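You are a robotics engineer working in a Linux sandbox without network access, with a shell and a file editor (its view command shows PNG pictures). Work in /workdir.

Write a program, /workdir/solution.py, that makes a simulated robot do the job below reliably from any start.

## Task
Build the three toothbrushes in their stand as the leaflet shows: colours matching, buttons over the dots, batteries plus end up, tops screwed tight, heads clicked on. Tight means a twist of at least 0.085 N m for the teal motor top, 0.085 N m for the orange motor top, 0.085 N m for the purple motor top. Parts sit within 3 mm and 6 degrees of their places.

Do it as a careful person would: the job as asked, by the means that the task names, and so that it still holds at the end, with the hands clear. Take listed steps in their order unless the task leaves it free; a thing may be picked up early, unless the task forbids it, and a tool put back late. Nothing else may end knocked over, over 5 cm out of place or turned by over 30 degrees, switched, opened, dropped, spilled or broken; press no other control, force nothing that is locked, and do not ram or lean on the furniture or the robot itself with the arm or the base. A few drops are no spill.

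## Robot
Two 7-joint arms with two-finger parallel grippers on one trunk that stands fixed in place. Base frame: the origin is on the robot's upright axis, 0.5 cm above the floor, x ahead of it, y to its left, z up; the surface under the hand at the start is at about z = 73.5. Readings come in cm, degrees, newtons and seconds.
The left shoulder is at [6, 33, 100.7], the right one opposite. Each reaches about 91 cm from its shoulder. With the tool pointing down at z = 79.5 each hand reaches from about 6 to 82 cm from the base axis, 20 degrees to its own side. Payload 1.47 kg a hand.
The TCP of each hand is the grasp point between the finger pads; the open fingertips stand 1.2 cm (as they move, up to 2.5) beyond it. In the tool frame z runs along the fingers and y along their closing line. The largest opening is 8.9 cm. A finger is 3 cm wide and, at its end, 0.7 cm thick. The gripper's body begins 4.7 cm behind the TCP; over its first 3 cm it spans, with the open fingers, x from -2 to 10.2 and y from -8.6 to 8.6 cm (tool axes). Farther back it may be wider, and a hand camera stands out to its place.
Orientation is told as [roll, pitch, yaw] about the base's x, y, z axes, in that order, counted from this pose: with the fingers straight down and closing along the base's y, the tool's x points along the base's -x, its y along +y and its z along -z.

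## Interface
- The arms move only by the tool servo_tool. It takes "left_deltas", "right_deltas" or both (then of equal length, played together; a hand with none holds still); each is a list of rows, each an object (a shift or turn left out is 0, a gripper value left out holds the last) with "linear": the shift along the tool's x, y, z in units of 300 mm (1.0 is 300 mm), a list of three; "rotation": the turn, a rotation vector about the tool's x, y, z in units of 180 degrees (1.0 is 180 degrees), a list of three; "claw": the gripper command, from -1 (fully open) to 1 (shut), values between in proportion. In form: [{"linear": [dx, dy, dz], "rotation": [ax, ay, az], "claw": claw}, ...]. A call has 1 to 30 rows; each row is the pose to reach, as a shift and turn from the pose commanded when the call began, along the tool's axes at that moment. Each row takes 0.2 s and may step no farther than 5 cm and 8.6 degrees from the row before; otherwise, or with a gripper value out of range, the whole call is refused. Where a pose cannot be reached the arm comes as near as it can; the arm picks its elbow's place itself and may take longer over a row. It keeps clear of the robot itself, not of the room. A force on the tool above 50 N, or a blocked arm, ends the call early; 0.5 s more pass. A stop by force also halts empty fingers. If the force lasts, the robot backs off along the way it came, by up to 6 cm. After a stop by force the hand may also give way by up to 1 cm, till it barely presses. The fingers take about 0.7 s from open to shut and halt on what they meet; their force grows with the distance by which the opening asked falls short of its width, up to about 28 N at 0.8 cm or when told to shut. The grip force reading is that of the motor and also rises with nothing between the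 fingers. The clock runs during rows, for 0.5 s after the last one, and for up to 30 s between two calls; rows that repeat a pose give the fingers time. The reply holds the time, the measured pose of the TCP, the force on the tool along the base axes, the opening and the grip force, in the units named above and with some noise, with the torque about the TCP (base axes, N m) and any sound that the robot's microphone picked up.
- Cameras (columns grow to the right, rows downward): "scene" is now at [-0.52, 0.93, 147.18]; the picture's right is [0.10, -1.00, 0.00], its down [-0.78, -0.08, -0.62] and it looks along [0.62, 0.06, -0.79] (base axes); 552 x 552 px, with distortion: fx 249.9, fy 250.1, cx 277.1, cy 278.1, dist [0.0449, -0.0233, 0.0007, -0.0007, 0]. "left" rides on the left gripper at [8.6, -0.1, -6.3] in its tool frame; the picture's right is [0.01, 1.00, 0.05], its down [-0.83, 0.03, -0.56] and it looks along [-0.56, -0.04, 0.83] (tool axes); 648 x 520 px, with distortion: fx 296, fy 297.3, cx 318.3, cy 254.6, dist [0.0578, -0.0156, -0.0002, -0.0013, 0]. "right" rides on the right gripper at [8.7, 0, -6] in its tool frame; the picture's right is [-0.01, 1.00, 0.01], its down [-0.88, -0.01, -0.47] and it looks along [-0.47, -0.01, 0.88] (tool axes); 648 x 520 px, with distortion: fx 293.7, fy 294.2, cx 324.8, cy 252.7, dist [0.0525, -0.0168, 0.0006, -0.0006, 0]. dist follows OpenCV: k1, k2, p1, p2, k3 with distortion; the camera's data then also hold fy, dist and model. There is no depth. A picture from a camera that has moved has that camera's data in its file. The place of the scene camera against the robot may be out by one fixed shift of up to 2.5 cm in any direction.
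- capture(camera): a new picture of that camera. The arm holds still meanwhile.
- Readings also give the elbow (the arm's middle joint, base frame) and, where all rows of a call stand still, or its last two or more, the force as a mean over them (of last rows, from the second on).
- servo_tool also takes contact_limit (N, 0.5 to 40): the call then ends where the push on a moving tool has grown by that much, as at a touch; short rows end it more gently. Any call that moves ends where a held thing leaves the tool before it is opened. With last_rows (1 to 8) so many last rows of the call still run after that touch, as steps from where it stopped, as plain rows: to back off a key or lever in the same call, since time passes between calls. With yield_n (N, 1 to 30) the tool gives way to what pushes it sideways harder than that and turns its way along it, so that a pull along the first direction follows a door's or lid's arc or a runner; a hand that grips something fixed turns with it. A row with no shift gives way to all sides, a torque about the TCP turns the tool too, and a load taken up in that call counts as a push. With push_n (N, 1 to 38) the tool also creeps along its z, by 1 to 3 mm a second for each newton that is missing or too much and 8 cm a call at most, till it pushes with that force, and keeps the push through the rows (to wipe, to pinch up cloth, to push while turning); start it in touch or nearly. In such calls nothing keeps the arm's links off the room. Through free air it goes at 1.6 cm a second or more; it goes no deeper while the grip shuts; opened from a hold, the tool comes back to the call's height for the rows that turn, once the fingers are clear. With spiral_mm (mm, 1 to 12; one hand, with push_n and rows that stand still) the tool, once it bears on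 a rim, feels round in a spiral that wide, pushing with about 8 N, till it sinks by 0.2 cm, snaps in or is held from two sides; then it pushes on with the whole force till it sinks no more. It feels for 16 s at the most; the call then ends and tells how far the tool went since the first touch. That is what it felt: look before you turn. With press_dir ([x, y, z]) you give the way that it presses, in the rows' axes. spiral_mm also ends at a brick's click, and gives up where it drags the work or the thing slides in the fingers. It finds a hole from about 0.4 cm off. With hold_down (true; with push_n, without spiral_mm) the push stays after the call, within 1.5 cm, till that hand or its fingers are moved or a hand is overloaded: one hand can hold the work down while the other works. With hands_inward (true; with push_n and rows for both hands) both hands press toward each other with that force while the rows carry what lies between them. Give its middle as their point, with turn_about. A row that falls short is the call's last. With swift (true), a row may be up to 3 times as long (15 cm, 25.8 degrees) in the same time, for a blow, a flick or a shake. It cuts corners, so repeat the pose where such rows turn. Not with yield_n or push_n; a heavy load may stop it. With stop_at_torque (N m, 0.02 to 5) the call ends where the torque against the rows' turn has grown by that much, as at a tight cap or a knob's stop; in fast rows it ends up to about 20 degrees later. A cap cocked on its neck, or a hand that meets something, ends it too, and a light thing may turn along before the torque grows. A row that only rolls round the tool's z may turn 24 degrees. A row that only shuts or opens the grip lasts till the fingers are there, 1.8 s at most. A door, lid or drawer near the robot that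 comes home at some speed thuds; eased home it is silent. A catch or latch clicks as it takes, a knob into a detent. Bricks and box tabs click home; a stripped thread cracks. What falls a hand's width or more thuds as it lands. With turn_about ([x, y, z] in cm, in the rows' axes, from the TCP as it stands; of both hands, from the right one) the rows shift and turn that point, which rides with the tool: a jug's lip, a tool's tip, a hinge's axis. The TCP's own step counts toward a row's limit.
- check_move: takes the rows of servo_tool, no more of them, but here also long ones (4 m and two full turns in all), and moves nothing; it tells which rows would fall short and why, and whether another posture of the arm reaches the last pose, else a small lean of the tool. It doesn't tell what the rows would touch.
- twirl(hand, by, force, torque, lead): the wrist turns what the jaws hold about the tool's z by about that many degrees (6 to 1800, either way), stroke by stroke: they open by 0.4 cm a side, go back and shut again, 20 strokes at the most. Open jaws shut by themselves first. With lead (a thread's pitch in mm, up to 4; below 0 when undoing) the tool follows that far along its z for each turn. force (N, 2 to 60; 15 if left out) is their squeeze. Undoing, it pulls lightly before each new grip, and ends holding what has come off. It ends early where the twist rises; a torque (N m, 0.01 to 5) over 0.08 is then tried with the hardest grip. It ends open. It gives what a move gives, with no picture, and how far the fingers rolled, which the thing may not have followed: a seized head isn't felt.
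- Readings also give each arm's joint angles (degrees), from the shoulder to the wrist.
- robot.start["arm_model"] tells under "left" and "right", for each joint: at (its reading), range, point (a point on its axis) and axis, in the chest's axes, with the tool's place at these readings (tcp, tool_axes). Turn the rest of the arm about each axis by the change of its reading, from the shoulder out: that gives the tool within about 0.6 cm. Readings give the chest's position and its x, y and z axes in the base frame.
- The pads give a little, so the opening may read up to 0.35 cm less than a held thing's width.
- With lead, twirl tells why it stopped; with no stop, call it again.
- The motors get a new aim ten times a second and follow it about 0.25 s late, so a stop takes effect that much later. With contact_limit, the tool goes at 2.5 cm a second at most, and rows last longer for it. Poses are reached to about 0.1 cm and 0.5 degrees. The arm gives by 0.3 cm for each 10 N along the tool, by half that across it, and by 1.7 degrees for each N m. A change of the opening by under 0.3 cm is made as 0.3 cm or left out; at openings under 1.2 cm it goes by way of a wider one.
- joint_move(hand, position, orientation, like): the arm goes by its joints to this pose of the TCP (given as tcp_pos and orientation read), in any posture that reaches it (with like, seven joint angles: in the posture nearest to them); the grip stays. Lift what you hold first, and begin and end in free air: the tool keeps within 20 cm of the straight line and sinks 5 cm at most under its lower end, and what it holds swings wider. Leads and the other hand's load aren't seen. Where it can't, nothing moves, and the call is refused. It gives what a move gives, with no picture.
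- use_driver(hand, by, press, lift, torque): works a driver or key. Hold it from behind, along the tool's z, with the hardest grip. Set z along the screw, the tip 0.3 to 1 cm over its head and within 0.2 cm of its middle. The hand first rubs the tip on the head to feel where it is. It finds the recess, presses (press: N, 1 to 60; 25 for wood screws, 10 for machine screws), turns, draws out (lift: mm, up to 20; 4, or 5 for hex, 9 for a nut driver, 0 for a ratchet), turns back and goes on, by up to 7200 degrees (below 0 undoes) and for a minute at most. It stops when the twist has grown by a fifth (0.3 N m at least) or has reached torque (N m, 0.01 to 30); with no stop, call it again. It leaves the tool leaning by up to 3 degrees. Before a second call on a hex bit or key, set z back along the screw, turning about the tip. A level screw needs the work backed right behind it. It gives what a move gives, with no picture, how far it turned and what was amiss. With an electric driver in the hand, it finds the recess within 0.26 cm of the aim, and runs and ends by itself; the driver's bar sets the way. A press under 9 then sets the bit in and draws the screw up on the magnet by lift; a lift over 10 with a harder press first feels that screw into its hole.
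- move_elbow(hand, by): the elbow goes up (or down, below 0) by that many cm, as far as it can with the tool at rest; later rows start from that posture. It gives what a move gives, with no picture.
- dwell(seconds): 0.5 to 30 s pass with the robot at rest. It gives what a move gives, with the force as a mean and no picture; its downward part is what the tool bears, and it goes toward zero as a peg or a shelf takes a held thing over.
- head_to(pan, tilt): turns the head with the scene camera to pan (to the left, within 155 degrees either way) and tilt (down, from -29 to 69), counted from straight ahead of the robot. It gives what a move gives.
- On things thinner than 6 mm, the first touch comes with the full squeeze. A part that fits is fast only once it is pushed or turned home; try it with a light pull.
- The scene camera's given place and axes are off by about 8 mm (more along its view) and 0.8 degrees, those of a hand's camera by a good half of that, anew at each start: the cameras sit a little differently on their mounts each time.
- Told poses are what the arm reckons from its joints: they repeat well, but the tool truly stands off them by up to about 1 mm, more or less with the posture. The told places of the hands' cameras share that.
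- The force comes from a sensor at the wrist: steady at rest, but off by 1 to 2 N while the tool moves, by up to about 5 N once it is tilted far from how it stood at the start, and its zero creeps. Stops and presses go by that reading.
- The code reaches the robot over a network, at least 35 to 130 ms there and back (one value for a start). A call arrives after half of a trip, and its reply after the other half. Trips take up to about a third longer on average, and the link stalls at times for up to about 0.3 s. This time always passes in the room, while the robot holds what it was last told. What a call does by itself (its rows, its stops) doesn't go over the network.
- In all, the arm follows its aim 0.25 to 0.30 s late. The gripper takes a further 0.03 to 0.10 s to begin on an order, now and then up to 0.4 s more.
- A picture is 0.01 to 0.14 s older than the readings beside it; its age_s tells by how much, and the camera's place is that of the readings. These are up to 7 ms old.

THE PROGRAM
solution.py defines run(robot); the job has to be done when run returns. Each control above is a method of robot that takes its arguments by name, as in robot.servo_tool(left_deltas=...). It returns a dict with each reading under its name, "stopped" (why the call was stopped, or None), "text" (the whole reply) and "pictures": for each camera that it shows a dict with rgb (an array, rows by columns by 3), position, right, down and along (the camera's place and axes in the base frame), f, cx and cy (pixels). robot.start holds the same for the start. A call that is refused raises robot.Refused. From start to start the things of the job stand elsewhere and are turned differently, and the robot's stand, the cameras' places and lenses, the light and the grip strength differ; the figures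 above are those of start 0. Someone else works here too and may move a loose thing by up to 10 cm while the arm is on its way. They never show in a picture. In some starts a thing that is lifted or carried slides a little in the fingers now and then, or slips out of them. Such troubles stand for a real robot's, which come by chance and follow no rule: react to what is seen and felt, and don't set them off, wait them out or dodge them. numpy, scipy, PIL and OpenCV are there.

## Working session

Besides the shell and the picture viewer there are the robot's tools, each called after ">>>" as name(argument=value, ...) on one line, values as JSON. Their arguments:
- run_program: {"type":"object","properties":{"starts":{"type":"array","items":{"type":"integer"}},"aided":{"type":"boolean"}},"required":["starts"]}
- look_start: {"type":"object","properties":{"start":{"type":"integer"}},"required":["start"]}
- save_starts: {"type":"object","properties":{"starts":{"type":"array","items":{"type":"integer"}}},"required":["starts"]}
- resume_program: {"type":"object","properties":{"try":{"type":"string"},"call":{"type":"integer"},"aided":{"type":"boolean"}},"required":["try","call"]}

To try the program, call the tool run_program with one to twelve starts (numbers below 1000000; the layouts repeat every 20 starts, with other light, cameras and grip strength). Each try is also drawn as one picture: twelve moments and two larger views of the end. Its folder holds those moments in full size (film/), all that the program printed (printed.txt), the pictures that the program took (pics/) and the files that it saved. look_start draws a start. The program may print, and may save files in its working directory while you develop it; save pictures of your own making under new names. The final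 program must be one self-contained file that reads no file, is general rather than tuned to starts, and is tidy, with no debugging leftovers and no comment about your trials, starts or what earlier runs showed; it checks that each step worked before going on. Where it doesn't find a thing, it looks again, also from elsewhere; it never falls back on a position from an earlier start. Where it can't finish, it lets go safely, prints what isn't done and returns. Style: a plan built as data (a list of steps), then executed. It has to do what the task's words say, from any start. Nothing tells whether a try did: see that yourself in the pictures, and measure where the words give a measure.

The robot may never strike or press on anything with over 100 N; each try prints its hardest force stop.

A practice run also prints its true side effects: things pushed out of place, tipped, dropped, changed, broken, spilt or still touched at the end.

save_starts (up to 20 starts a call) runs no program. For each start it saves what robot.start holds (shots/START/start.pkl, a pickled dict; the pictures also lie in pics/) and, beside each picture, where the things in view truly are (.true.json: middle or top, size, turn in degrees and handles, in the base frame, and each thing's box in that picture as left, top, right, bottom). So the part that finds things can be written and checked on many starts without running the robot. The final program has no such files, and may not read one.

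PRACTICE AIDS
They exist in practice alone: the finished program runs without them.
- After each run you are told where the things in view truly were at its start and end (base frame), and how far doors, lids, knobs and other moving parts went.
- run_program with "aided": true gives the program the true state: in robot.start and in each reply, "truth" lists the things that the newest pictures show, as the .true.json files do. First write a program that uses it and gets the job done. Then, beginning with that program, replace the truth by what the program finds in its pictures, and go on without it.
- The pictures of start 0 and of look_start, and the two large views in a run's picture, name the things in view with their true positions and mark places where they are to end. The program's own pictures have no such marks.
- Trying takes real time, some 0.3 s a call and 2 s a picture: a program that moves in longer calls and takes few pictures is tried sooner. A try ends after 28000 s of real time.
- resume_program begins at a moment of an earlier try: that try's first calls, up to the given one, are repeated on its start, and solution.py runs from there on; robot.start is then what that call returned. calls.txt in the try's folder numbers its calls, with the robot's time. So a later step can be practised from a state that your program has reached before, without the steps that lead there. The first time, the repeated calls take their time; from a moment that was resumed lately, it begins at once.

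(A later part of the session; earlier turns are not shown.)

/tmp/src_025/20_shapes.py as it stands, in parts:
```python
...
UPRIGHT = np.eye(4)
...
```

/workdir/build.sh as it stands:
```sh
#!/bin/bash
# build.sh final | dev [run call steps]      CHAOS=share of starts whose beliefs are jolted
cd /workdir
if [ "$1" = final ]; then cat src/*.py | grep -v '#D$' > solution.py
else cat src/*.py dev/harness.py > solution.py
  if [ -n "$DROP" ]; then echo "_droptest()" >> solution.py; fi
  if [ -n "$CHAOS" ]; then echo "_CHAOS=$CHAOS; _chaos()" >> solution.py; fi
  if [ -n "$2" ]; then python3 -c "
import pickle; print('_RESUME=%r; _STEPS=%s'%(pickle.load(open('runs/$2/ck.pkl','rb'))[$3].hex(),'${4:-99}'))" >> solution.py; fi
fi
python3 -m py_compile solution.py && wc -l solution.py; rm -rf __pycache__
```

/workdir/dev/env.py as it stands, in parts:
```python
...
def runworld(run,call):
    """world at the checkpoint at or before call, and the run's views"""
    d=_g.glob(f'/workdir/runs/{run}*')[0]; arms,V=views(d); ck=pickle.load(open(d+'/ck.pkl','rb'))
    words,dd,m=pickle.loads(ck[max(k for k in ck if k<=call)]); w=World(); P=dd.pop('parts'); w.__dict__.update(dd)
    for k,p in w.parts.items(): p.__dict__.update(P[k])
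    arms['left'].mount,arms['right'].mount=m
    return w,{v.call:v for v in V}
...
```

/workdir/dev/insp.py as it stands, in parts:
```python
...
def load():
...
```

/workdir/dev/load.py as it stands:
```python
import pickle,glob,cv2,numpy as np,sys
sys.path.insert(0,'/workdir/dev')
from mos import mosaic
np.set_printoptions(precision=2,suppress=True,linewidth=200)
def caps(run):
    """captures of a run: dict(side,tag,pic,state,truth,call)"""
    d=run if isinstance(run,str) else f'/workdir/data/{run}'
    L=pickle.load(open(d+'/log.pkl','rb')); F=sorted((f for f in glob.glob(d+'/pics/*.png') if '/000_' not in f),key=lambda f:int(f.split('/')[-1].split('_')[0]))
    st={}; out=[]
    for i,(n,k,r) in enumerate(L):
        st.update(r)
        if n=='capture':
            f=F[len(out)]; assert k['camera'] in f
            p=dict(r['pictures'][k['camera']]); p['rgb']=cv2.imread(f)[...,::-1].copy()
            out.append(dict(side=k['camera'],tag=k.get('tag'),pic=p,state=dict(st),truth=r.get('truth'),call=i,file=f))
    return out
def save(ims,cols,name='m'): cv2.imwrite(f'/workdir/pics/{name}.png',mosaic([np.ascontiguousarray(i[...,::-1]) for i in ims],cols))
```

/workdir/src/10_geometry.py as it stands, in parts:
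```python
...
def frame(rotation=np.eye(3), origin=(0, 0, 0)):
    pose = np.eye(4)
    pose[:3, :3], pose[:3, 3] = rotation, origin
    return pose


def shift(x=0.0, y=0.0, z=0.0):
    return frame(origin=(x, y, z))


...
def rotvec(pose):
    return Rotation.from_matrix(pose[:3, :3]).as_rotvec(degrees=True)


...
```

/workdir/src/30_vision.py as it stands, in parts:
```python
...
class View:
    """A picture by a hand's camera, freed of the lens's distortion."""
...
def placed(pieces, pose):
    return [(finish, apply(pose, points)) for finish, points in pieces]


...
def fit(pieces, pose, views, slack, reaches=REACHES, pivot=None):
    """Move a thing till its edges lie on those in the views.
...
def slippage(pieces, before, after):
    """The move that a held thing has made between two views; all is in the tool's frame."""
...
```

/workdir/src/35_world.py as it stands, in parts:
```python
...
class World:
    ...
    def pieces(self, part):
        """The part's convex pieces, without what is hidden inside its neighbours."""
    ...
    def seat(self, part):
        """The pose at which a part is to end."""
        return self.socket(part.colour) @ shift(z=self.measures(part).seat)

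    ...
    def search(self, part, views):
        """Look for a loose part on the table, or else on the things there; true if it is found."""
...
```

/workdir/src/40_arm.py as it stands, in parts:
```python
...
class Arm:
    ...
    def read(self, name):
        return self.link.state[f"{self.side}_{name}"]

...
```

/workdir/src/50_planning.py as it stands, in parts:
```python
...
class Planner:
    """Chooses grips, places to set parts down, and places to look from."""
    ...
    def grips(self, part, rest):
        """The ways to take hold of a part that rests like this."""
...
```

```bash
cd /workdir && cp solution.py data/final_031.py; ls runs/031_start212/pics | grep png | tail -52 | tr '\n' ' '; echo; sed -n '725,830p' runs/031_start212/calls.txt | awk '{printf "%s:%s:%s ", $1,$2,substr($4,1,3)} END{print ""}'; grep -l "left the tool\|slipped" runs/0*/*.txt | tr '\n' ' '
```

```text
701_right.png 704_right.png 707_right.png 711_right.png 715_right.png 721_right.png 737_right.png 740_right.png 743_right.png 746_right.png 750_right.png 754_right.png 760_right.png 766_right.png 772_right.png 778_right.png 784_right.png 790_right.png 796_right.png 803_right.png 809_right.png 815_right.png 821_right.png 827_right.png 833_right.png 839_right.png 842_right.png 846_right.png 855_right.png 858_right.png 865_left.png 869_left.png 874_left.png 880_left.png 883_left.png 887_left.png 896_left.png 899_left.png 903_left.png 907_left.png 912_left.png 918_left.png 921_left.png 925_left.png 933_left.png 937_left.png 941_left.png 945_left.png 950_left.png 956_left.png 959_left.png 963_left.png 
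725:1129.3:ser 726:1130.4:dwe 727:1130.5:cap 728:1132.7:ser 729:1134.5:ser 730:1136.6:ser 731:1137.4:ser 732:1138.5:dwe 733:1138.5:cap 734:1140.9:ser 735:1142.6:ser 736:1144.7:ser 737:1145.5:ser 738:1146.6:dwe 739:1146.7:cap 740:1149.1:ser 741:1150.9:ser 742:1153.1:ser 743:1153.8:ser 744:1154.9:dwe 745:1155.0:cap 746:1157.2:ser 747:1158.9:ser 748:1161.1:ser 749:1161.8:ser 750:1162.9:dwe 751:1163.0:cap 752:1165.3:ser 753:1167.0:ser 754:1169.2:ser 755:1170.0:ser 756:1171.2:dwe 757:1171.3:cap 758:1173.6:ser 759:1175.4:ser 760:1177.5:ser 761:1178.3:ser 762:1179.4:dwe 763:1179.5:cap 764:1181.9:ser 765:1183.5:ser 766:1185.7:ser 767:1186.5:ser 768:1187.6:dwe 769:1187.6:cap 770:1190.0:ser 771:1191.7:ser 772:1193.9:ser 773:1194.7:ser 774:1195.7:dwe 775:1195.8:cap 776:1198.7:ser 777:1199.4:ser 778:1201.2:ser 779:1204.3:joi 780:1205.4:dwe 781:1205.5:cap 782:1207.9:joi 783:1209.0:dwe 784:1209.0:cap 785:1213.4:joi 786:1214.3:joi 787:1215.3:dwe 788:1215.4:cap 789:1219.5:ser 790:1221.9:ser 791:1222.9:ser 792:1224.7:ser 793:1228.3:joi 794:1229.5:ser 795:1230.5:dwe 796:1230.6:cap 797:1236.0:joi 798:1237.1:dwe 799:1237.2:cap 800:1241.0:joi 801:1242.2:ser 802:1244.0:joi 803:1245.6:joi 804:1246.6:joi 805:1247.6:dwe 806:1247.7:cap 807:1250.9:ser 808:1252.1:ser 809:1253.1:dwe 810:1253.2:cap 811:1255.2:ser 812:1256.1:joi 813:1257.3:joi 814:1258.4:dwe 815:1258.5:cap 816:1261.1:ser 817:1261.9:ser 818:1262.7:ser 819:1267.2:joi 820:1268.3:dwe 821:1268.4:cap 822:1270.8:joi 823:1271.9:dwe 824:1272.0:cap 825:1274.1:joi 826:1275.0:joi 827:1276.0:dwe 828:1276.1:cap 829:1280.3:ser 830:1282.9:ser 
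runs/023_start2/dbg.txt runs/023_start2/printed.txt runs/025_start115/dbg.txt runs/025_start115/printed.txt runs/025_start118/dbg.txt runs/025_start118/printed.txt runs/026_start126/dbg.txt runs/027_start134/dbg.txt runs/029_start203/printed.txt runs/030_start172/dbg.txt runs/030_start173/dbg.txt runs/031_start215/printed.txt runs/031_start219/printed.txt runs/031_start4083/printed.txt 
```

```bash
cd /workdir && python3 - <<'E'
import cv2,numpy as np,json
N=['750','754','760','766','772','778','790','803','833']
ims=[]
for n in N:
    im=cv2.imread(f'runs/031_start212/pics/{n}_right.png')[110:430,165:485]; im=cv2.resize(im,(420,420),interpolation=cv2.INTER_CUBIC); cv2.putText(im,n,(5,22),0,.8,(0,0,255),2); ims.append(im)
    j=json.load(open(f'runs/031_start212/pics/{n}_right.json')); print(n,j['position'],np.round(j['along'],3))
cv2.imwrite('pics/m.png',np.vstack([np.hstack(ims[i:i+3]) for i in (0,3,6)]))
E
```

```text
750 [67.12, -37.56, 94.86] [-0.509  0.107 -0.854]
754 [67.12, -37.54, 88.42] [-0.509  0.107 -0.854]
760 [60.68, -2.74, 103.64] [-0.509  0.096 -0.855]
766 [60.38, -2.75, 101.45] [-0.506  0.097 -0.857]
772 [60.28, -2.84, 101.37] [-0.517  0.103 -0.85 ]
778 [60.33, -2.92, 101.39] [-0.516  0.093 -0.852]
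790 [60.06, -2.78, 101.43] [-0.513  0.093 -0.853]
803 [60.25, -2.59, 101.39] [-0.513  0.093 -0.853]
833 [60.44, -2.47, 101.44] [-0.516  0.09  -0.852]
```

View /workdir/pics/m.png

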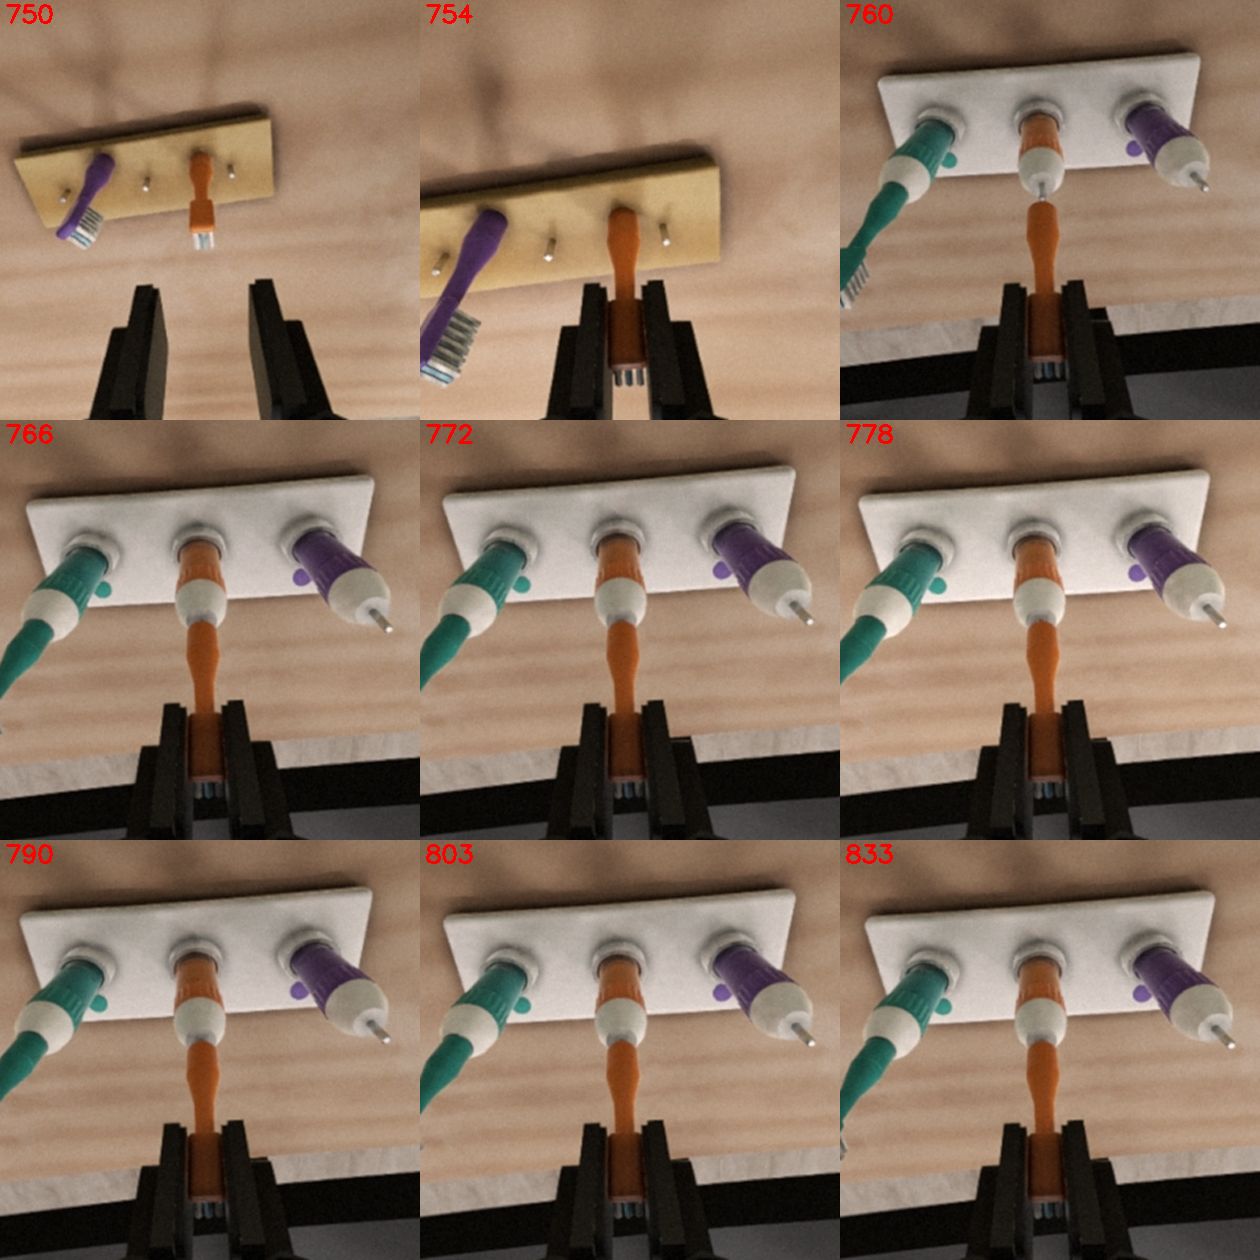

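```bash
cd /workdir && ./build.sh dev
```

```text
1966 solution.py
```

>>> run_program(starts=[212], aided=true)

```text
start 212: the program ran to its end; ended at 1251 s after 801 calls; force stops 0; side effects: none; picture: runs/032_start212/film.png
truly, at the start (base frame, cm): toothbrush stand middle [51.8, -1.4, 75.3], turned -96.0 degrees; teal toothbrush handle middle [32.8, 0.7, 77.3], turned -66.0 degrees; toothbrush battery middle [67.5, 20.2, 76.0], turned -65.0 degrees; orange toothbrush handle middle [40.3, 1.2, 77.3], turned -71.0 degrees; toothbrush battery middle [35.5, 25.0, 76.0], turned -123.0 degrees; purple toothbrush handle middle [64.9, 6.8, 77.3], turned -8.0 degrees; toothbrush battery middle [53.8, 32.2, 76.0], turned -47.0 degrees; teal motor top middle [58.7, -15.5, 74.6], turned 140.0 degrees; teal brush head middle [58.9, -27.2, 78.2], turned -114.0 degrees; orange motor top middle [46.1, -43.4, 74.6], turned 68.0 degrees; orange brush head middle [58.4, -36.1, 78.2], turned -95.0 degrees; purple motor top middle [37.9, -6.0, 74.6], turned 157.0 degrees; purple brush head middle [59.4, -30.5, 78.2], turned -55.0 degrees; battery block middle [59.4, 23.9, 76.0], turned -107.0 degrees; peg block middle [58.1, -32.7, 74.6], turned -91.0 degrees
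truly, at the end (base frame, cm): toothbrush stand middle [51.8, -1.4, 75.3], turned -96.0 degrees; teal toothbrush handle middle [53.0, 6.4, 79.0], turned -95.0 degrees; toothbrush battery middle [52.2, -1.5, 81.5], turned -101.0 degrees; orange toothbrush handle middle [52.2, -1.5, 79.0], turned -95.0 degrees; toothbrush battery middle [53.0, 6.4, 81.5], turned -135.0 degrees; purple toothbrush handle middle [51.4, -9.3, 79.0], turned -96.0 degrees; toothbrush battery middle [51.4, -9.4, 81.5], turned -110.0 degrees; teal motor top middle [53.0, 6.4, 84.9], turned -95.0 degrees; teal brush head middle [52.7, 6.5, 89.9], turned -95.0 degrees; orange motor top middle [52.2, -1.5, 84.9], turned -26.0 degrees; orange brush head middle [51.9, -1.4, 89.9], turned -95.0 degrees; purple motor top middle [51.4, -9.3, 84.9], turned 18.0 degrees; purple brush head middle [51.2, -9.3, 89.9], turned -95.0 degrees; peg block middle [58.1, -32.7, 74.6], turned -91.0 degrees; battery block middle [59.4, 23.9, 76.0], turned -107.0 degrees
All done.
```

```bash
cd /workdir && grep "orange head" runs/032_start212/dbg.txt | cut -c1-200 | tail -14; grep -n "def slippage" -A 22 src/30_vision.py | tail -12; cat > dev/s212.py <<'E'
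from env import *
import json
w,V=runworld('032_start212',800)
v0=[v for v in V.values() if v.arm.side=='right'][-1]; arm=v0.arm; C=inv(v0.tool)@v0.told
def fv(n,gap=1.1):
    j=json.load(open(f'/workdir/runs/031_start212/pics/{n}_right.json')); j['rgb']=cv2.imread(f'/workdir/runs/031_start212/pics/{n}_right.png')[...,::-1].copy()
    j.setdefault('f',j.get('fx'))
    T=frame(np.transpose([j[k] for k in('right','down','along')]),j['position']); arm.pose=T@inv(C); arm.gap=gap; return View(j,arm)
del V
F=[fv(n) for n in (754,760,766,772,778,784)]
part=w.parts['head','orange']; part.mounted=False
P=Planner(w,[arm]); seat=w.seat(part)
G=[g for g in P.grips(part,UPRIGHT) if g.lean==0]; g=min(G,key=lambda g:norm(shift(z=3.52)@seat@g.grasp-F[1].tool)); hold=inv(g.grasp)
if __name__=='__main__':
  print((shift(z=3.52)@seat@g.grasp-F[1].tool)[:3,3].round(2))
  for a,b in pairwise(F):
    m=slippage(placed(w.pieces(part),hold),a,b); hold=m@hold
    print(m[:3,3].round(2),rotvec(m).round(1),'foot over seat',(b.tool@hold-seat)[:3,3].round(2),'unslid',(b.tool@inv(g.grasp)-seat)[:3,3].round(2))
E
./py s212.py
```

```text
221-    shifts, best = 0.06 * grid(range(-16, 17), [0], range(-22, 23)), (-np.inf, None)
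222-    for angle in range(-16, 17):
223-        swivel = shift(z=TIP - 1) @ turn(y=angle) @ shift(z=1 - TIP)
224-        scores = likeness(swivel, shifts) - norm(shifts, axis=1) / 10 - abs(angle) / 150
225-        if scores.max() > best[0]:
226-            best = (scores.max(), shift(*shifts[scores.argmax()]) @ swivel)
227-    pixels = [after.project(apply(after.tool @ move, points)) for move in (np.eye(4), best[1])]
228-    slippage.dbg = [likeness(np.eye(4), np.zeros((1, 3)))[0], best[0], norm(pixels[1] - pixels[0], axis=1).mean()]  #D
229-    return best[1] if norm(pixels[1] - pixels[0], axis=1).sum() > 3 * len(points) else np.eye(4)
230-
231-
232-def round_marks(views, height, unround):
[-0.06 -0.04 -0.01]
[0.24 0.   0.06] [0. 0. 0.] foot over seat [ 0.28 -0.02  3.47] unslid [0.04 0.   3.53]
[0. 0. 0.] [0. 0. 0.] foot over seat [ 0.02 -0.02  1.25] unslid [-0.22  0.01  1.31]
[0. 0. 0.] [0. 0. 0.] foot over seat [-0.25 -0.01  1.28] unslid [-0.49  0.01  1.35]
[0. 0. 0.] [0. 0. 0.] foot over seat [-0.19 -0.26  1.28] unslid [-0.42 -0.23  1.34]
[0. 0. 0.] [0. 0. 0.] foot over seat [-0.14 -0.01  1.25] unslid [-0.38  0.01  1.31]
```

```bash
cd /workdir && sed -n '696,722p' runs/031_start212/calls.txt | awk '{printf "%s:%s:%s ", $1,$2,substr($4,1,3)} END{print ""}'; grep "orange.*head" runs/032_start212/dbg.txt | cut -c1-190 | sed "s/orange brush's //" | tail -9; grep -n "def rise" -A3 src/40_arm.py; ./py - <<'E'
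from s212 import *
ims=[]
for v in F[1:4]:
    for col in ('orange','purple'):
        t=w.parts['top',col]; p=fit(w.pieces(t),t.pose,[v],np.array([.3,.3,1,2,2,0])); print(col,(p-t.pose)[:3,3].round(2),rotvec(p@inv(t.pose)).round(1),end='  ')
    print()
    ims.append(cv2.resize(v.rgb[185:345,270:370],None,fx=4,fy=4,interpolation=cv2.INTER_CUBIC))
save(ims,3)
E
```

```text
696:1090.7:ser 697:1091.7:dwe 698:1091.8:cap 699:1093.8:ser 700:1094.6:joi 701:1096.2:joi 702:1097.2:dwe 703:1097.3:cap 704:1099.8:ser 705:1102.4:ser 706:1104.5:ser 707:1105.3:ser 708:1106.4:dwe 709:1106.4:cap 710:1108.7:ser 711:1110.4:ser 712:1112.6:ser 713:1113.4:ser 714:1114.5:dwe 715:1114.5:cap 716:1116.6:ser 717:1118.3:ser 718:1120.5:ser 719:1121.2:ser 720:1122.3:dwe 721:1122.4:cap 722:1124.7:ser 
[706 1107s] there head False 0.94 ERR[ 0.01 -0.02  0.  ] yaw -0.3 tilt 0.0/0
[708 1112s] gap head 1.16 1.27 27.70 [0.5, 0.6, 1.1]
[715 1118s] hold head [0.71 0.71 0.  ] [0. 0. 0.] 0.00 before ERR[-0.03 -0.   -0.02] yaw -0.5 tilt 0.1/0 after ERR[-0.03 -0.   -0.02] yaw -0.5 tilt 0.1/0
[717 1124s] lowered head [0.03 0.02 1.11] [0.2, 0.9, 1.2] ERR[-0.01  0.05 -0.05] yaw -0.5 tilt 0.1/0
[728 1140s] pressed head True [ 0.01 -0.01 -0.05] [0.6, 0.9, 0.9] ERR[-0.03  0.03  0.04] yaw -0.7 tilt 0.0/0 [(-26.0, 84.9, 0), (-95.0, 79.0, 0), (-96.0, 75.3, 0)]
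[737 1152s] confirm head 2 0.97 0.97  moved [-0.01  0.02  0.03] [-0.07  0.25 -0.38] ERR[-0.04 -0.05  0.07] yaw -1.1 tilt 0.3/0
[737 1152s] front head True ERR[-0.04 -0.06  0.07] yaw -1.2 tilt 0.3/0
[737 1152s] inspect head [-0.02 -0.01  0.03] [-0.24 -0.09 -0.53]
[737 1152s] == click the head home cpu 78
312:    def rise(self, height):
313-        self.slide(shift(z=height) @ self.aim, step=1.0)
314-
315-    def nudge(self):
orange [ 0.04 -0.08 -0.02] [-0.2  0.1  0. ]  purple [ 0.06  0.02 -0.1 ] [-0.2  0.4 -0. ]  
orange [ 0.04 -0.06 -0.02] [-0.1  0.1  0. ]  purple [ 0.05  0.   -0.1 ] [-0.3  0.3 -0. ]  
orange [-0.1  -0.04  0.19] [ 0.1 -0.3 -0. ]  purple [ 0.05  0.   -0.09] [-0.3  0.5 -0. ]  
```

View /workdir/pics/m.png

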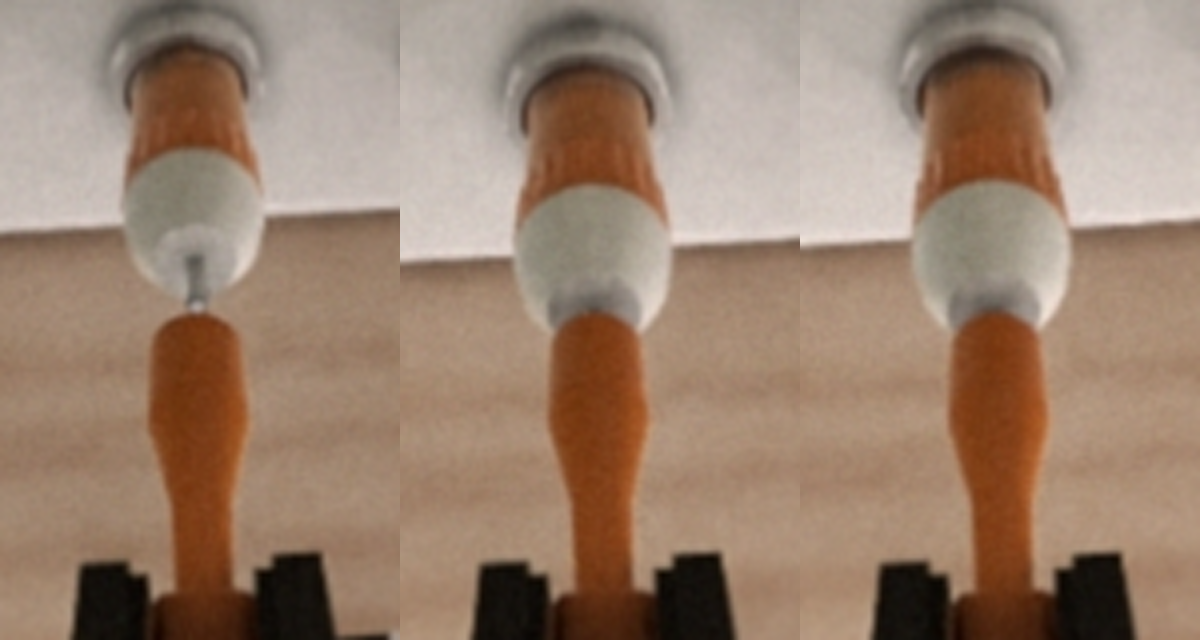

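```bash
cd /workdir && grep -n "dbg('lowered'\|dbg('nudge\|scale.*#D" src/*.py | cut -c1-220; python3 - <<'E'
import glob,re,collections,numpy as np
D=collections.defaultdict(list)
for f in sorted(glob.glob('runs/0[2-3][0-9]_*/dbg.txt')):
    if f<'runs/023': continue
    T=open(f).read().splitlines(); sc=None
    for i,l in enumerate(T):
        m=re.search(r'scale ([\d.]+)',l)
        if m: sc=float(m[1])
        m=re.search(r"lowered \w+ (?:brush's )?(\w+) \[([^\]]*)\] \[([^\]]*)\]",l)
        if m:
            z=float(m[2].split()[2]); nx=T[i+1]
            D[m[1]].append((z,sc,f[5:-8],nx.split('] ',1)[1][:60]))
for k in D:
    print(k,len(D[k]),np.histogram([d[0] for d in D[k]],np.arange(-.3,2.3,.1))[0].tolist())
print(np.arange(-.3,2.3,.1).round(1).tolist())
for d in sorted(D['head'],reverse=True)[:32]: print(d)
E
```

```text
src/60_work.py:95:        dbg('calibrated', unmoved, [sum(v.arm is a for v in agreeing & set(views)) for a in self.arms], len(views), self.world.scale, versus_stand(self.world.stand, self.world))  #D
src/60_work.py:208:        dbg('lowered', arm.held, (arm.pose - tool)[:3, 3], arm.read('wrist_force'), versus(arm.held, arm.pose @ arm.hold, self.world))  #D
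handle 232 [0, 8, 108, 86, 0, 0, 0, 0, 1, 0, 2, 0, 0, 0, 0, 0, 0, 0, 1, 11, 8, 5, 0, 0, 0]
battery 247 [1, 0, 27, 40, 3, 0, 104, 65, 1, 0, 0, 0, 0, 0, 0, 0, 0, 0, 0, 0, 0, 0, 0, 0, 0]
top 337 [5, 7, 100, 55, 59, 72, 15, 4, 2, 0, 3, 7, 2, 0, 2, 0, 0, 0, 0, 0, 0, 0, 0, 0, 0]
head 245 [2, 6, 27, 33, 6, 1, 2, 0, 0, 0, 0, 1, 41, 69, 30, 5, 14, 6, 1, 0, 0, 0, 0, 0, 0]
[-0.3, -0.2, -0.1, 0.0, 0.1, 0.2, 0.3, 0.4, 0.5, 0.6, 0.7, 0.8, 0.9, 1.0, 1.1, 1.2, 1.3, 1.4, 1.5, 1.6, 1.7, 1.8, 1.9, 2.0, 2.1, 2.2]
(2.26, 0.965, '027_start148', "SETBACK something lies where the purple brush's head was to ")
(1.5, 0.93, '025_start117', "NUDGE teal brush's head [-0.03 -0.04  1.47] [-0.1, 1.2, 10.2")
(1.49, 0.93, '025_start117', "NUDGE teal brush's head [0.05 0.02 1.44] [0.0, 1.5, 9.7]")
(1.49, 0.93, '025_start117', "NUDGE teal brush's head [0.03 0.1  1.43] [-0.7, 1.6, 10.8]")
(1.48, 0.93, '025_start117', "NUDGE teal brush's head [-0.01  0.03  1.45] [-0.7, 1.4, 9.8]")
(1.48, 0.93, '025_start117', "NUDGE teal brush's head [ 0.03 -0.    1.45] [-0.2, 1.8, 10.2")
(1.47, 0.93, '025_start117', "NUDGE teal brush's head [ 0.01 -0.01  1.44] [-0.5, 1.6, 10.2")
(1.45, 0.93, '025_start117', "NUDGE teal brush's head [0.08 0.07 1.45] [-0.5, 1.3, 9.9]")
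(1.37, 0.943, '028_start143', "NUDGE teal brush's head [-0.08  0.02  1.17] [-0.5, 0.5, 9.7]")
(1.35, 1.057, '030_start172', "NUDGE teal brush's head [ 0.18 -0.16  1.06] [-1.0, -0.3, 9.4")
(1.35, 0.943, '028_start143', "NUDGE teal brush's head [0.07 0.   1.18] [-0.6, 0.3, 9.9]")
(1.35, 0.943, '028_start143', "NUDGE teal brush's head [0.01 0.01 1.19] [-0.3, 0.7, 9.8]")
(1.34, 0.943, '028_start143', "NUDGE teal brush's head [0.14 0.13 1.22] [-0.7, -0.1, 9.8]")
(1.34, 0.943, '028_start143', "NUDGE teal brush's head [-0.05  0.06  1.23] [-0.5, 0.5, 9.5]")
(1.34, 0.943, '028_start143', "NUDGE teal brush's head [-0.02 -0.01  1.2 ] [-0.5, 0.5, 10.3")
(1.34, 0.943, '028_start143', "NUDGE teal brush's head [-0.01 -0.04  1.19] [-0.7, 0.2, 10.0")
(1.33, 1.065, '028_start144', "NUDGE teal brush's head [0.09 0.12 1.16] [-0.8, -0.2, 9.7]")
(1.33, 0.943, '028_start143', "NUDGE teal brush's head [0.05 0.03 1.2 ] [0.0, 0.5, 9.7]")
(1.33, 0.943, '028_start143', "NUDGE teal brush's head [0.05 0.01 1.2 ] [-0.1, 0.0, 9.8]")
(1.33, 0.943, '028_start143', "NUDGE teal brush's head [ 0.04 -0.    1.2 ] [0.6, 0.0, 9.6]")
(1.33, 0.943, '028_start143', "NUDGE teal brush's head [ 0.03 -0.02  1.2 ] [-0.1, 0.1, 9.9]")
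(1.3, 1.065, '028_start144', "NUDGE teal brush's head [ 0.04 -0.02  1.13] [-0.4, -0.1, 9.2")
(1.25, 0.943, '028_start143', "NUDGE teal brush's head [ 0.04 -0.03  1.21] [-0.2, -0.1, 9.8")
(1.23, 0.978, '030_start167', "NUDGE teal brush's head [0.13 0.02 1.07] [-0.1, -0.4, 9.8]")
(1.22, 1.057, '030_start172', "NUDGE purple brush's head [0.09 0.17 0.68] [-0.4, -3.0, 9.2]")
(1.2, 1.035, '025_start105', "NUDGE purple brush's head [0.15 0.08 0.71] [-0.4, -0.5, 6.6]")
(1.2, 1.004, '023_start19', "NUDGE purple brush's head [0.1  0.07 0.8 ] [-2.0, -1.1, 8.8]")
(1.19, 1.065, '030_start173', "NUDGE purple brush's head [ 0.14 -0.09  0.64] [-0.1, 0.3, 8.")
(1.19, 1.057, '025_start112', "NUDGE purple brush's head [0.21 0.1  1.03] [-0.8, -0.8, 9.1]")
(1.18, 1.065, '023_start4', "NUDGE purple brush's head [0.1  0.12 1.07] [-0.1, 0.2, 9.6]")
(1.18, 1.035, '025_start105', "NUDGE teal brush's head [0.05 0.06 0.64] [0.1, -0.8, 4.0]")
(1.18, 1.035, '023_start5', "NUDGE purple brush's head [0.19 0.1  1.02] [-1.2, -0.6, 10.0")
```

```bash
cd /workdir && grep "teal brush's head" runs/028_start143/dbg.txt | sed "s/teal brush's //" | cut -c1-170 | awk 'NR<=14 || /SETBACK|pressed/' ; echo; grep "teal brush's head" runs/028_start144/dbg.txt | sed "s/teal brush's //" | cut -c1-170 | grep "hold\|lowered\|NUDGE\|pressed" | tail -7; echo;  grep "teal brush's head" runs/025_start117/dbg.txt | sed "s/teal brush's //" | cut -c1-170 | grep "hold\|lowered\|NUDGE\|pressed" | head -4; python3 - <<'E'
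import glob,re
R=[]
for f in sorted(glob.glob('/workdir/runs/0[2-3][0-9]_*/dbg.txt')):
    T=open(f).read().splitlines(); sc=None
    for i,l in enumerate(T):
        m=re.search(r'scale ([\d.]+)',l)
        if m: sc=float(m[1])
        m=re.search(r"NUDGE \w+ (?:brush's )?head \[([^\]]*)\]",l)
        if m and '143' not in f and '117' not in f: R.append((round(float(m[1].split()[2])/sc,2),round(float(re.search(r"head \[([^\]]*)\]",T[i-1])[1].split()[2])/sc,2)))
print(sorted(R))
E
```

```text
[78 91s] search head 0 12 0.90 ERR[0.02 0.06 0.06] yaw -2.1 tilt 0.0/0
[926 1366s] == set the head on cpu 68
[933 1381s] confirm head 2 0.90 0.90  moved [-0.04  0.01  0.03] [0.   0.   3.14] ERR[-0.02  0.07  0.09] yaw 1.0 tilt 0.0/0
[933 1381s] front head True ERR[-0.02  0.07  0.1 ] yaw 1.1 tilt 0.0/0
[933 1381s] route head [(0.3, 'right', 0, True, array([46.54, -6.48]))]
[937 1386s] there head False 0.94 ERR[-0.02  0.07  0.1 ] yaw 1.1 tilt 0.0/0
[939 1391s] gap head 1.04 1.13 27.50 [0.0, 0.3, 0.1]
[947 1402s] hold head [0.61 0.79 1.84] [0. 0. 0.] 0.00 before ERR[ 0.05 -0.04  0.34] yaw 0.6 tilt 0.1/0 after ERR[ 0.05 -0.04  0.34] yaw 0.6 tilt 0.1/0
[949 1406s] lowered head [0.08 0.   1.34] [-0.1, 0.2, 0.0] ERR[-0.04 -0.02  0.31] yaw 0.6 tilt 0.1/0
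[950 1408s] NUDGE head [0.14 0.13 1.22] [-0.7, -0.1, 9.8]
[953 1410s] hold head [0.91 0.93 1.12] [0. 0. 0.] 0.00 before ERR[-0.01  0.02  0.32] yaw 0.6 tilt 0.1/0 after ERR[-0.01  0.02  0.32] yaw 0.6 tilt 0.1/0
[955 1414s] lowered head [-0.02 -0.09  1.33] [0.2, 0.3, 0.6] ERR[-0.03 -0.03  0.3 ] yaw 0.1 tilt 0.4/1
[956 1416s] NUDGE head [ 0.03 -0.02  1.2 ] [-0.1, 0.1, 9.9]
[959 1418s] hold head [0.9 0.9 0. ] [0. 0. 0.] 0.00 before ERR[-0.   -0.06  0.29] yaw 0.1 tilt 0.4/1 after ERR[-0.   -0.06  0.29] yaw 0.1 tilt 0.4/1
[1019 1494s] SETBACK the head did not go down to its seat
[1072 1576s] pressed head True [-0.    0.   -0.12] [0.2, -1.2, 2.0] ERR[-0.03 -0.02  0.07] yaw -1.2 tilt 0.0/0 [(-39.0, 83.7, 0), (-14.0, 78.4, 0), (-14.0, 75.1, 0)]

[1121 1726s] hold head [0.49 0.64 2.24] [0. 0. 0.] 0.00 before ERR[-0.01  0.07  0.2 ] yaw 0.3 tilt 0.2/1 after ERR[-0.01  0.07  0.2 ] yaw 0.3 tilt 0.2/1
[1123 1731s] lowered head [0.04 0.01 1.33] [-0.4, 0.0, 0.2] ERR[-0.08  0.16  0.18] yaw 0.3 tilt 0.2/1
[1124 1733s] NUDGE head [0.09 0.12 1.16] [-0.8, -0.2, 9.7]
[1127 1735s] hold head [0.8  0.84 0.72] [0. 0. 0.] 0.00 before ERR[0.01 0.07 0.22] yaw 0.3 tilt 0.2/1 after ERR[0.01 0.07 0.22] yaw 0.3 tilt 0.2/1
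[1129 1739s] lowered head [-0.04 -0.06  1.3 ] [-0.3, 0.0, -0.3] ERR[-0.04  0.07  0.25] yaw -0.2 tilt 0.2/0
[1130 1741s] NUDGE head [ 0.04 -0.02  1.13] [-0.4, -0.1, 9.2]
[1138 1753s] pressed head True [ 0.06 -0.02  0.11] [-0.5, -0.3, 9.6] ERR[-0.02  0.06  0.06] yaw 0.1 tilt 0.0/0 [(87.0, 86.4, 0), (102.0, 80.3, 0), (101.0, 76.6, 0)]

[692 1120s] hold head [0.69 0.69 0.  ] [0. 0. 0.] 0.00 before ERR[-0.11  0.26  0.05] yaw 1.7 tilt 0.1/0 after ERR[-0.11  0.26  0.05] yaw 1.7 tilt 0.1/0
[694 1125s] lowered head [ 0.03 -0.    1.45] [-0.1, 1.4, 0.4] ERR[-0.1   0.28  0.03] yaw 1.7 tilt 0.0/0
[695 1127s] NUDGE head [0.08 0.07 1.45] [-0.5, 1.3, 9.9]
[698 1129s] hold head [0.82 0.83 0.4 ] [0. 0. 0.] 0.00 before ERR[-0.08  0.26  0.04] yaw 0.7 tilt 0.1/0 after ERR[-0.08  0.26  0.04] yaw 0.7 tilt 0.1/0
[(0.54, 1.13), (0.6, 1.09), (0.6, 1.12), (0.62, 1.14), (0.64, 1.15), (0.69, 1.16), (0.8, 1.2), (0.96, 1.13), (0.97, 1.13), (0.99, 1.12), (0.99, 1.14), (1.0, 1.11), (1.0, 1.28), (1.01, 1.11), (1.06, 1.22), (1.09, 1.25), (1.09, 1.26)]
```

```bash
cd /workdir && python3 - <<'E'
import glob,re,numpy as np
n=0;FP=[]
for f in sorted(glob.glob('/workdir/runs/0[2-3][0-9]_*/dbg.txt')):
    if '/025' in f or '/020' in f: continue
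    g=None
    for l in open(f):
        m=re.search(r'gripped ERR\[([^\]]*)\].*tilt ([\d.]+)/(\d+)',l)
        if m: g=np.array(m[1].split(),float)
        m=re.search(r"^\[(\d+).*hold \w+ (?:brush's )?(\w+) \[([^\]]*)\] \[([^\]]*)\] (\S+) before ERR\[([^\]]*)\] yaw \S+ tilt (\S+) after ERR\[([^\]]*)\] yaw \S+ tilt (\S+)",l)
        if m and g is not None:
            n+=1; a=lambda k:np.array(m[k].split(),float); d=a(6)-g; s=a(3)
            if m[2]!='top' and np.linalg.norm(d)>.17 and np.linalg.norm(a(6))>.17 or s[2]>3: print(f[14:-8].replace('_start',':'),m[1],m[2],s,'est',a(4),m[5],'true',a(6),m[7],'after',a(8),m[9])
            elif s[2]>1: FP.append((m[2],round(float(s[1]-s[0]),2),float(s[2])))
            g=None
print(n,sorted(FP,key=lambda x:-x[1])[:25])
E
```

```text
Traceback (most recent call last):
  File "<stdin>", line 12, in <module>
IndexError: index 2 is out of bounds for axis 0 with size 2
```

```bash
cd /workdir && cat > dev/slides.py <<'E'
import glob,re,numpy as np
n=0;FP=[]
for f in sorted(glob.glob('/workdir/runs/0[2-9][0-9]_*/dbg.txt')):
    if '/025' in f or '/020' in f: continue
    g=None
    for l in open(f):
        m=re.search(r'gripped ERR\[([^\]]*)\].*tilt ([\d.]+)/(\d+)',l)
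        if m: g=np.array(m[1].split(),float)
        m=re.search(r"^\[(\d+).*hold \w+ (?:brush's )?(\w+) \[([^\]]*)\] \[([^\]]*)\] (\S+) before ERR\[([^\]]*)\] yaw \S+ tilt (\S+) after ERR\[([^\]]*)\] yaw \S+ tilt (\S+)",l)
        if m and g is not None and len(m[3].split())==3:
            n+=1; a=lambda k:np.array(m[k].split(),float); d=a(6)-g; s=a(3)
            if m[2]!='top' and np.linalg.norm(d)>.17 and np.linalg.norm(a(6))>.17 or s[2]>3: print(f[14:-8].replace('_start',':'),m[1],m[2],s,'est',a(4),m[5],'true',a(6),m[7],'after',a(8))
            elif s[2]>1: FP.append((m[2][:3],round(float(s[1]-s[0]),2),float(s[2])))
            g=None
print(n,sorted(FP,key=lambda x:-x[1])[:16])
E
python3 dev/slides.py
```

```text
023:1 695 head [0.77 0.77 0.  ] est [0. 0. 0.] 0.00 true [ 0.07  0.15 -0.04] 0.3/0 after [ 0.07  0.15 -0.04]
026:121 431 head [0.58 0.59 0.47] est [0. 0. 0.] 0.00 true [-0.16 -0.   -0.06] 83.9/97 after [-0.16 -0.   -0.06]
026:122 390 head [0.46 0.52 1.43] est [0. 0. 0.] 0.00 true [0.18 0.28 0.07] 90.8/90 after [0.18 0.28 0.07]
026:124 176 head [0.51 0.51 0.  ] est [0. 0. 0.] 0.00 true [-0.12 -0.12 -0.05] 0.0/1 after [-0.12 -0.12 -0.05]
026:129 660 handle [0.7  0.78 1.24] est [0. 0. 0.] 0.00 true [-0.04  0.   -1.74] 0.0/0 after [-0.04  0.   -1.74]
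026:130 325 head [0.52 0.56 0.41] est [0. 0. 0.] 0.00 true [ 0.12  0.05 -0.36] 83.9/81 after [ 0.12  0.05 -0.36]
026:130 356 head [0.48 0.48 0.  ] est [0. 0. 0.] 0.00 true [-0.08 -0.35 -0.05] 0.1/1 after [-0.08 -0.35 -0.05]
026:131 177 head [0.43 0.45 0.92] est [0. 0. 0.] 0.00 true [0.12 0.01 0.25] 0.1/1 after [0.12 0.01 0.25]
027:151 1260 head [0.4  0.46 1.55] est [0. 0. 0.] 0.00 true [ 0.15 -0.22  0.17] 0.2/1 after [ 0.15 -0.22  0.17]
028:143 947 head [0.61 0.79 1.84] est [0. 0. 0.] 0.00 true [ 0.05 -0.04  0.34] 0.1/0 after [ 0.05 -0.04  0.34]
028:144 1121 head [0.49 0.64 2.24] est [0. 0. 0.] 0.00 true [-0.01  0.07  0.2 ] 0.2/1 after [-0.01  0.07  0.2 ]
028:149 778 head [0.76 0.81 0.89] est [0. 0. 0.] 0.00 true [ 0.01  0.22 -0.01] 0.3/4 after [ 0.01  0.22 -0.01]
030:167 1006 head [0.52 0.52 0.31] est [0. 0. 0.] 0.00 true [ 0.02 -0.37  0.08] 90.9/90 after [ 0.02 -0.37  0.08]
030:167 1125 head [0.36 0.46 2.07] est [0. 0. 0.] 0.00 true [ 0.14 -0.05  0.27] 0.3/1 after [ 0.14 -0.05  0.27]
030:172 998 head [0.48 0.51 1.12] est [0. 0. 0.] 0.00 true [-0.17 -0.01 -0.12] 91.0/91 after [-0.17 -0.01 -0.12]
030:172 1056 head [0.58 0.63 1.04] est [0. 0. 0.] 0.00 true [-0.23  0.01  0.07] 0.1/0 after [-0.23  0.01  0.07]
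030:172 1386 head [0.44 0.53 1.13] est [0. 0. 0.] 0.00 true [ 0.35 -0.22 -0.  ] 91.0/90 after [ 0.35 -0.22 -0.  ]
030:172 1446 head [0.3  0.39 2.11] est [0. 0. 0.] 0.00 true [-0.21 -0.03  0.22] 0.1/1 after [-0.21 -0.03  0.22]
030:173 1092 head [0.46 0.46 0.35] est [0. 0. 0.] 0.00 true [0.17 0.06 0.05] 0.2/1 after [0.17 0.06 0.05]
369 [('han', 0.36, 2.72), ('han', 0.22, 1.44), ('han', 0.22, 1.95), ('han', 0.19, 2.51), ('han', 0.17, 1.43), ('hea', 0.17, 1.21), ('han', 0.15, 1.79), ('han', 0.14, 1.69), ('han', 0.14, 1.42), ('hea', 0.13, 1.33), ('han', 0.13, 2.35), ('han', 0.13, 1.18), ('han', 0.13, 1.51), ('han', 0.13, 1.78), ('hea', 0.12, 1.04), ('han', 0.11, 1.32)]
```

```bash
cd /workdir && python3 - <<'E'
import glob,re,pickle,numpy as np
H={15:[],18:[],22:[]};shown=0;PK=[]
for f in sorted(glob.glob('/workdir/runs/0[23][0-9]_*/dbg.txt')):
    if f<'/workdir/runs/027': continue
    T=open(f).read().splitlines(); L=None
    for i,l in enumerate(T):
        m=re.search(r"^\[(\d+).*pressed .*head True \[([^\]]*)\]",l)
        if m:
            L=L or pickle.load(open(f.replace('dbg.txt','log.pkl'),'rb'))
            b=int(m[1]); a=int(re.search(r'^\[(\d+)',T[i-1])[1]); h='left' if 'left_deltas' in L[b][1] else 'right'
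            z0=L[b][2][h+'_tcp_pos'][2]
            P=np.array([(L[k][2][h+'_tcp_pos'][2]-z0,L[k][2][h+'_wrist_force'][2]) for k in range(a,b)])
            PK.append(P[:,1].max())
            if len(PK)%12==1: print(' '.join(f'{z:.2f}:{F:.0f}' for z,F in P))
            for F in H:
                k=np.argmax(P[:,1]>F) if (P[:,1]>F).any() else len(P)
                H[F].append(P[max(k-1,0),0])
for F in H: print(F,np.percentile(H[F],[0,25,50,75,90,100]).round(2))
print(len(PK),np.percentile(PK,[0,25,50,75,100]))
E
sed -n '/def nudge/,/def swing/p' src/40_arm.py; sed -n '/def set_on/,/def mount/p' src/60_work.py
```

```text
-0.03:14
-0.03:23
-0.05:26
-0.03:24
-0.04:25
-0.02:20
-0.05:24
15 [-0.06 -0.04 -0.03 -0.02 -0.02  0.03]
18 [-0.06 -0.04 -0.03 -0.02 -0.02  0.03]
22 [-0.06 -0.04 -0.03 -0.02 -0.02  0.03]
78 [12.3 16.3 20.3 23.6 29. ]
    def nudge(self):
        """Push down lightly."""
        self.servo([{"linear": [0, 0, 0]}] * 8, push_n=10, press_dir=(-self.aim[2, :3]).tolist())
        self.aim = self.pose

    def press(self, force, depth):
        """Press down step by step, keeping to the vertical, till something clicks; true if so."""
        start, clicks, idle = self.pose, self.link.clicks, self.read("wrist_force")[2]
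        upright = start
        for _ in range(16):
            lacking = force + idle - self.read("wrist_force")[2]
            if self.link.clicks > clicks or lacking < 2 or (start - upright)[2, 3] > depth:
                break
            step = np.clip(lacking * GIVE, 0.12, 0.3)
            self.slide(shift(z=-step) @ upright @ inv(self.pose) @ self.aim, step=0.1)
            upright = shift(z=(self.pose - start)[2, 3]) @ start
            dbg('press', (self.pose - start)[:3, 3], rotvec(self.pose @ inv(start)), self.read('wrist_force'), self.link.clicks > clicks)  #D
        self.slide(upright, step=0.2)
        return self.link.clicks > clicks

    def swing(self, point, angle, step, **options):
    def set_on(self, part, grip):
        """Carry the held part to its seat, feel for the way in, and let go of it there."""
        world, arm, carrier = self.world, grip.arm, self.world.carrier(part)
        self.bring(arm, grip.hover, grip.posture)
        view, clicks = self.check_hold(arm), arm.link.clicks
        load = apply(arm.pose @ arm.hold, world.scale * HULLS[part.kind])
        if not (world.still_there(carrier, view, load) if carrier
                else world.confirm_stand([view], load)):
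            raise Setback(f"the seat of the {part} has moved")
        goal, allowed = frame(grip.pose[:3, :3], world.seat(part)[:3, 3]), RELEASE[part.kind]
        for probe in PROBES:
            tool = self.lower(arm, probe @ goal, world.measures(part).sunk, allowed - 0.5)
            if arm.over(tool) > allowed and arm.still_holds:
                arm.nudge()
                dbg('NUDGE', part, (arm.pose - tool)[:3, 3], arm.read('wrist_force'))  #D
            if arm.over(tool) <= allowed and arm.still_holds:
                break
            arm.rise(0.7)
            self.check_hold(arm)
        else:
            arm.failed.append(tool)
            raise Setback(f"the {part} did not go down to its seat")
        part.pose, part.mounted = goal, True
        if part.kind == "head":
            arm.press(36, depth=arm.over(tool) + 0.5)
            part.clicked = arm.link.clicks > clicks
            dbg('pressed', part, part.clicked, (arm.pose - tool)[:3, 3], arm.read('wrist_force'), versus(part, goal, world), yaws(part.colour))  #D
        self.release(arm)

    def mount(self, part):
```

```bash
cd /workdir && cat > dev/prof.py <<'E'
import glob,re,pickle,numpy as np
H={15:[],18:[],22:[]};PK=[]
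for f in sorted(glob.glob('/workdir/runs/0[23][0-9]_*/dbg.txt')):
    if f<'/workdir/runs/027': continue
    T=open(f).read().splitlines(); L=None
    for i,l in enumerate(T):
        if re.search('lowered|NUDGE',l): a=int(re.search(r'^\[(\d+)',l)[1])
        m=re.search(r"^\[(\d+).*pressed .*head True \[([^\]]*)\]",l)
        if m:
            L=L or pickle.load(open(f.replace('dbg.txt','log.pkl'),'rb'))
            b=int(m[1]); h='left' if 'left_deltas' in L[b][1] else 'right'
            z0=L[b][2][h+'_tcp_pos'][2]
            P=np.array([(L[k][2][h+'_tcp_pos'][2]-z0,L[k][2][h+'_wrist_force'][2]) for k in range(a,b)])
            PK.append(P[:,1].max())
            if len(PK)%13==1: print(' '.join(f'{z:.2f}:{F:.0f}' for z,F in P))
            for F in H:
                k=np.argmax(P[:,1]>F) if (P[:,1]>F).any() else len(P)-1
                H[F].append(P[k,0])
for F in H: print(F,np.percentile(H[F],[0,25,50,75,90,100]).round(2))
print(len(PK),np.percentile(PK,[0,25,50,75,100]))
E
python3 dev/prof.py
```

```text
0.99:4 0.64:4 0.55:8 0.49:10 0.41:12 0.35:15 -0.03:14
1.10:1 1.14:4 1.04:8 0.63:6 0.56:11 0.51:14 0.47:18 0.37:21 -0.03:20
0.98:1 0.97:4 0.86:7 0.60:6 0.52:10 0.45:12 0.39:14 -0.02:14
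1.06:1 1.04:4 0.98:8 0.90:11 0.58:11 0.52:15 0.47:18 0.42:21 0.35:26 -0.05:25
0.91:10 0.58:10 0.55:13 0.50:16 0.44:20 0.39:23 -0.02:21
1.23:0 1.22:4 1.14:6 1.10:10 0.74:9 0.73:12 0.69:15 0.61:18 0.57:21 0.53:24 0.50:27 -0.05:24
15 [-0.03  0.37  0.47  0.53  0.63  0.85]
18 [-0.04 -0.02  0.42  0.48  0.61  0.8 ]
22 [-0.05 -0.03 -0.01  0.42  0.52  0.78]
78 [13.7   17.3   21.55  25.775 31.4  ]
```

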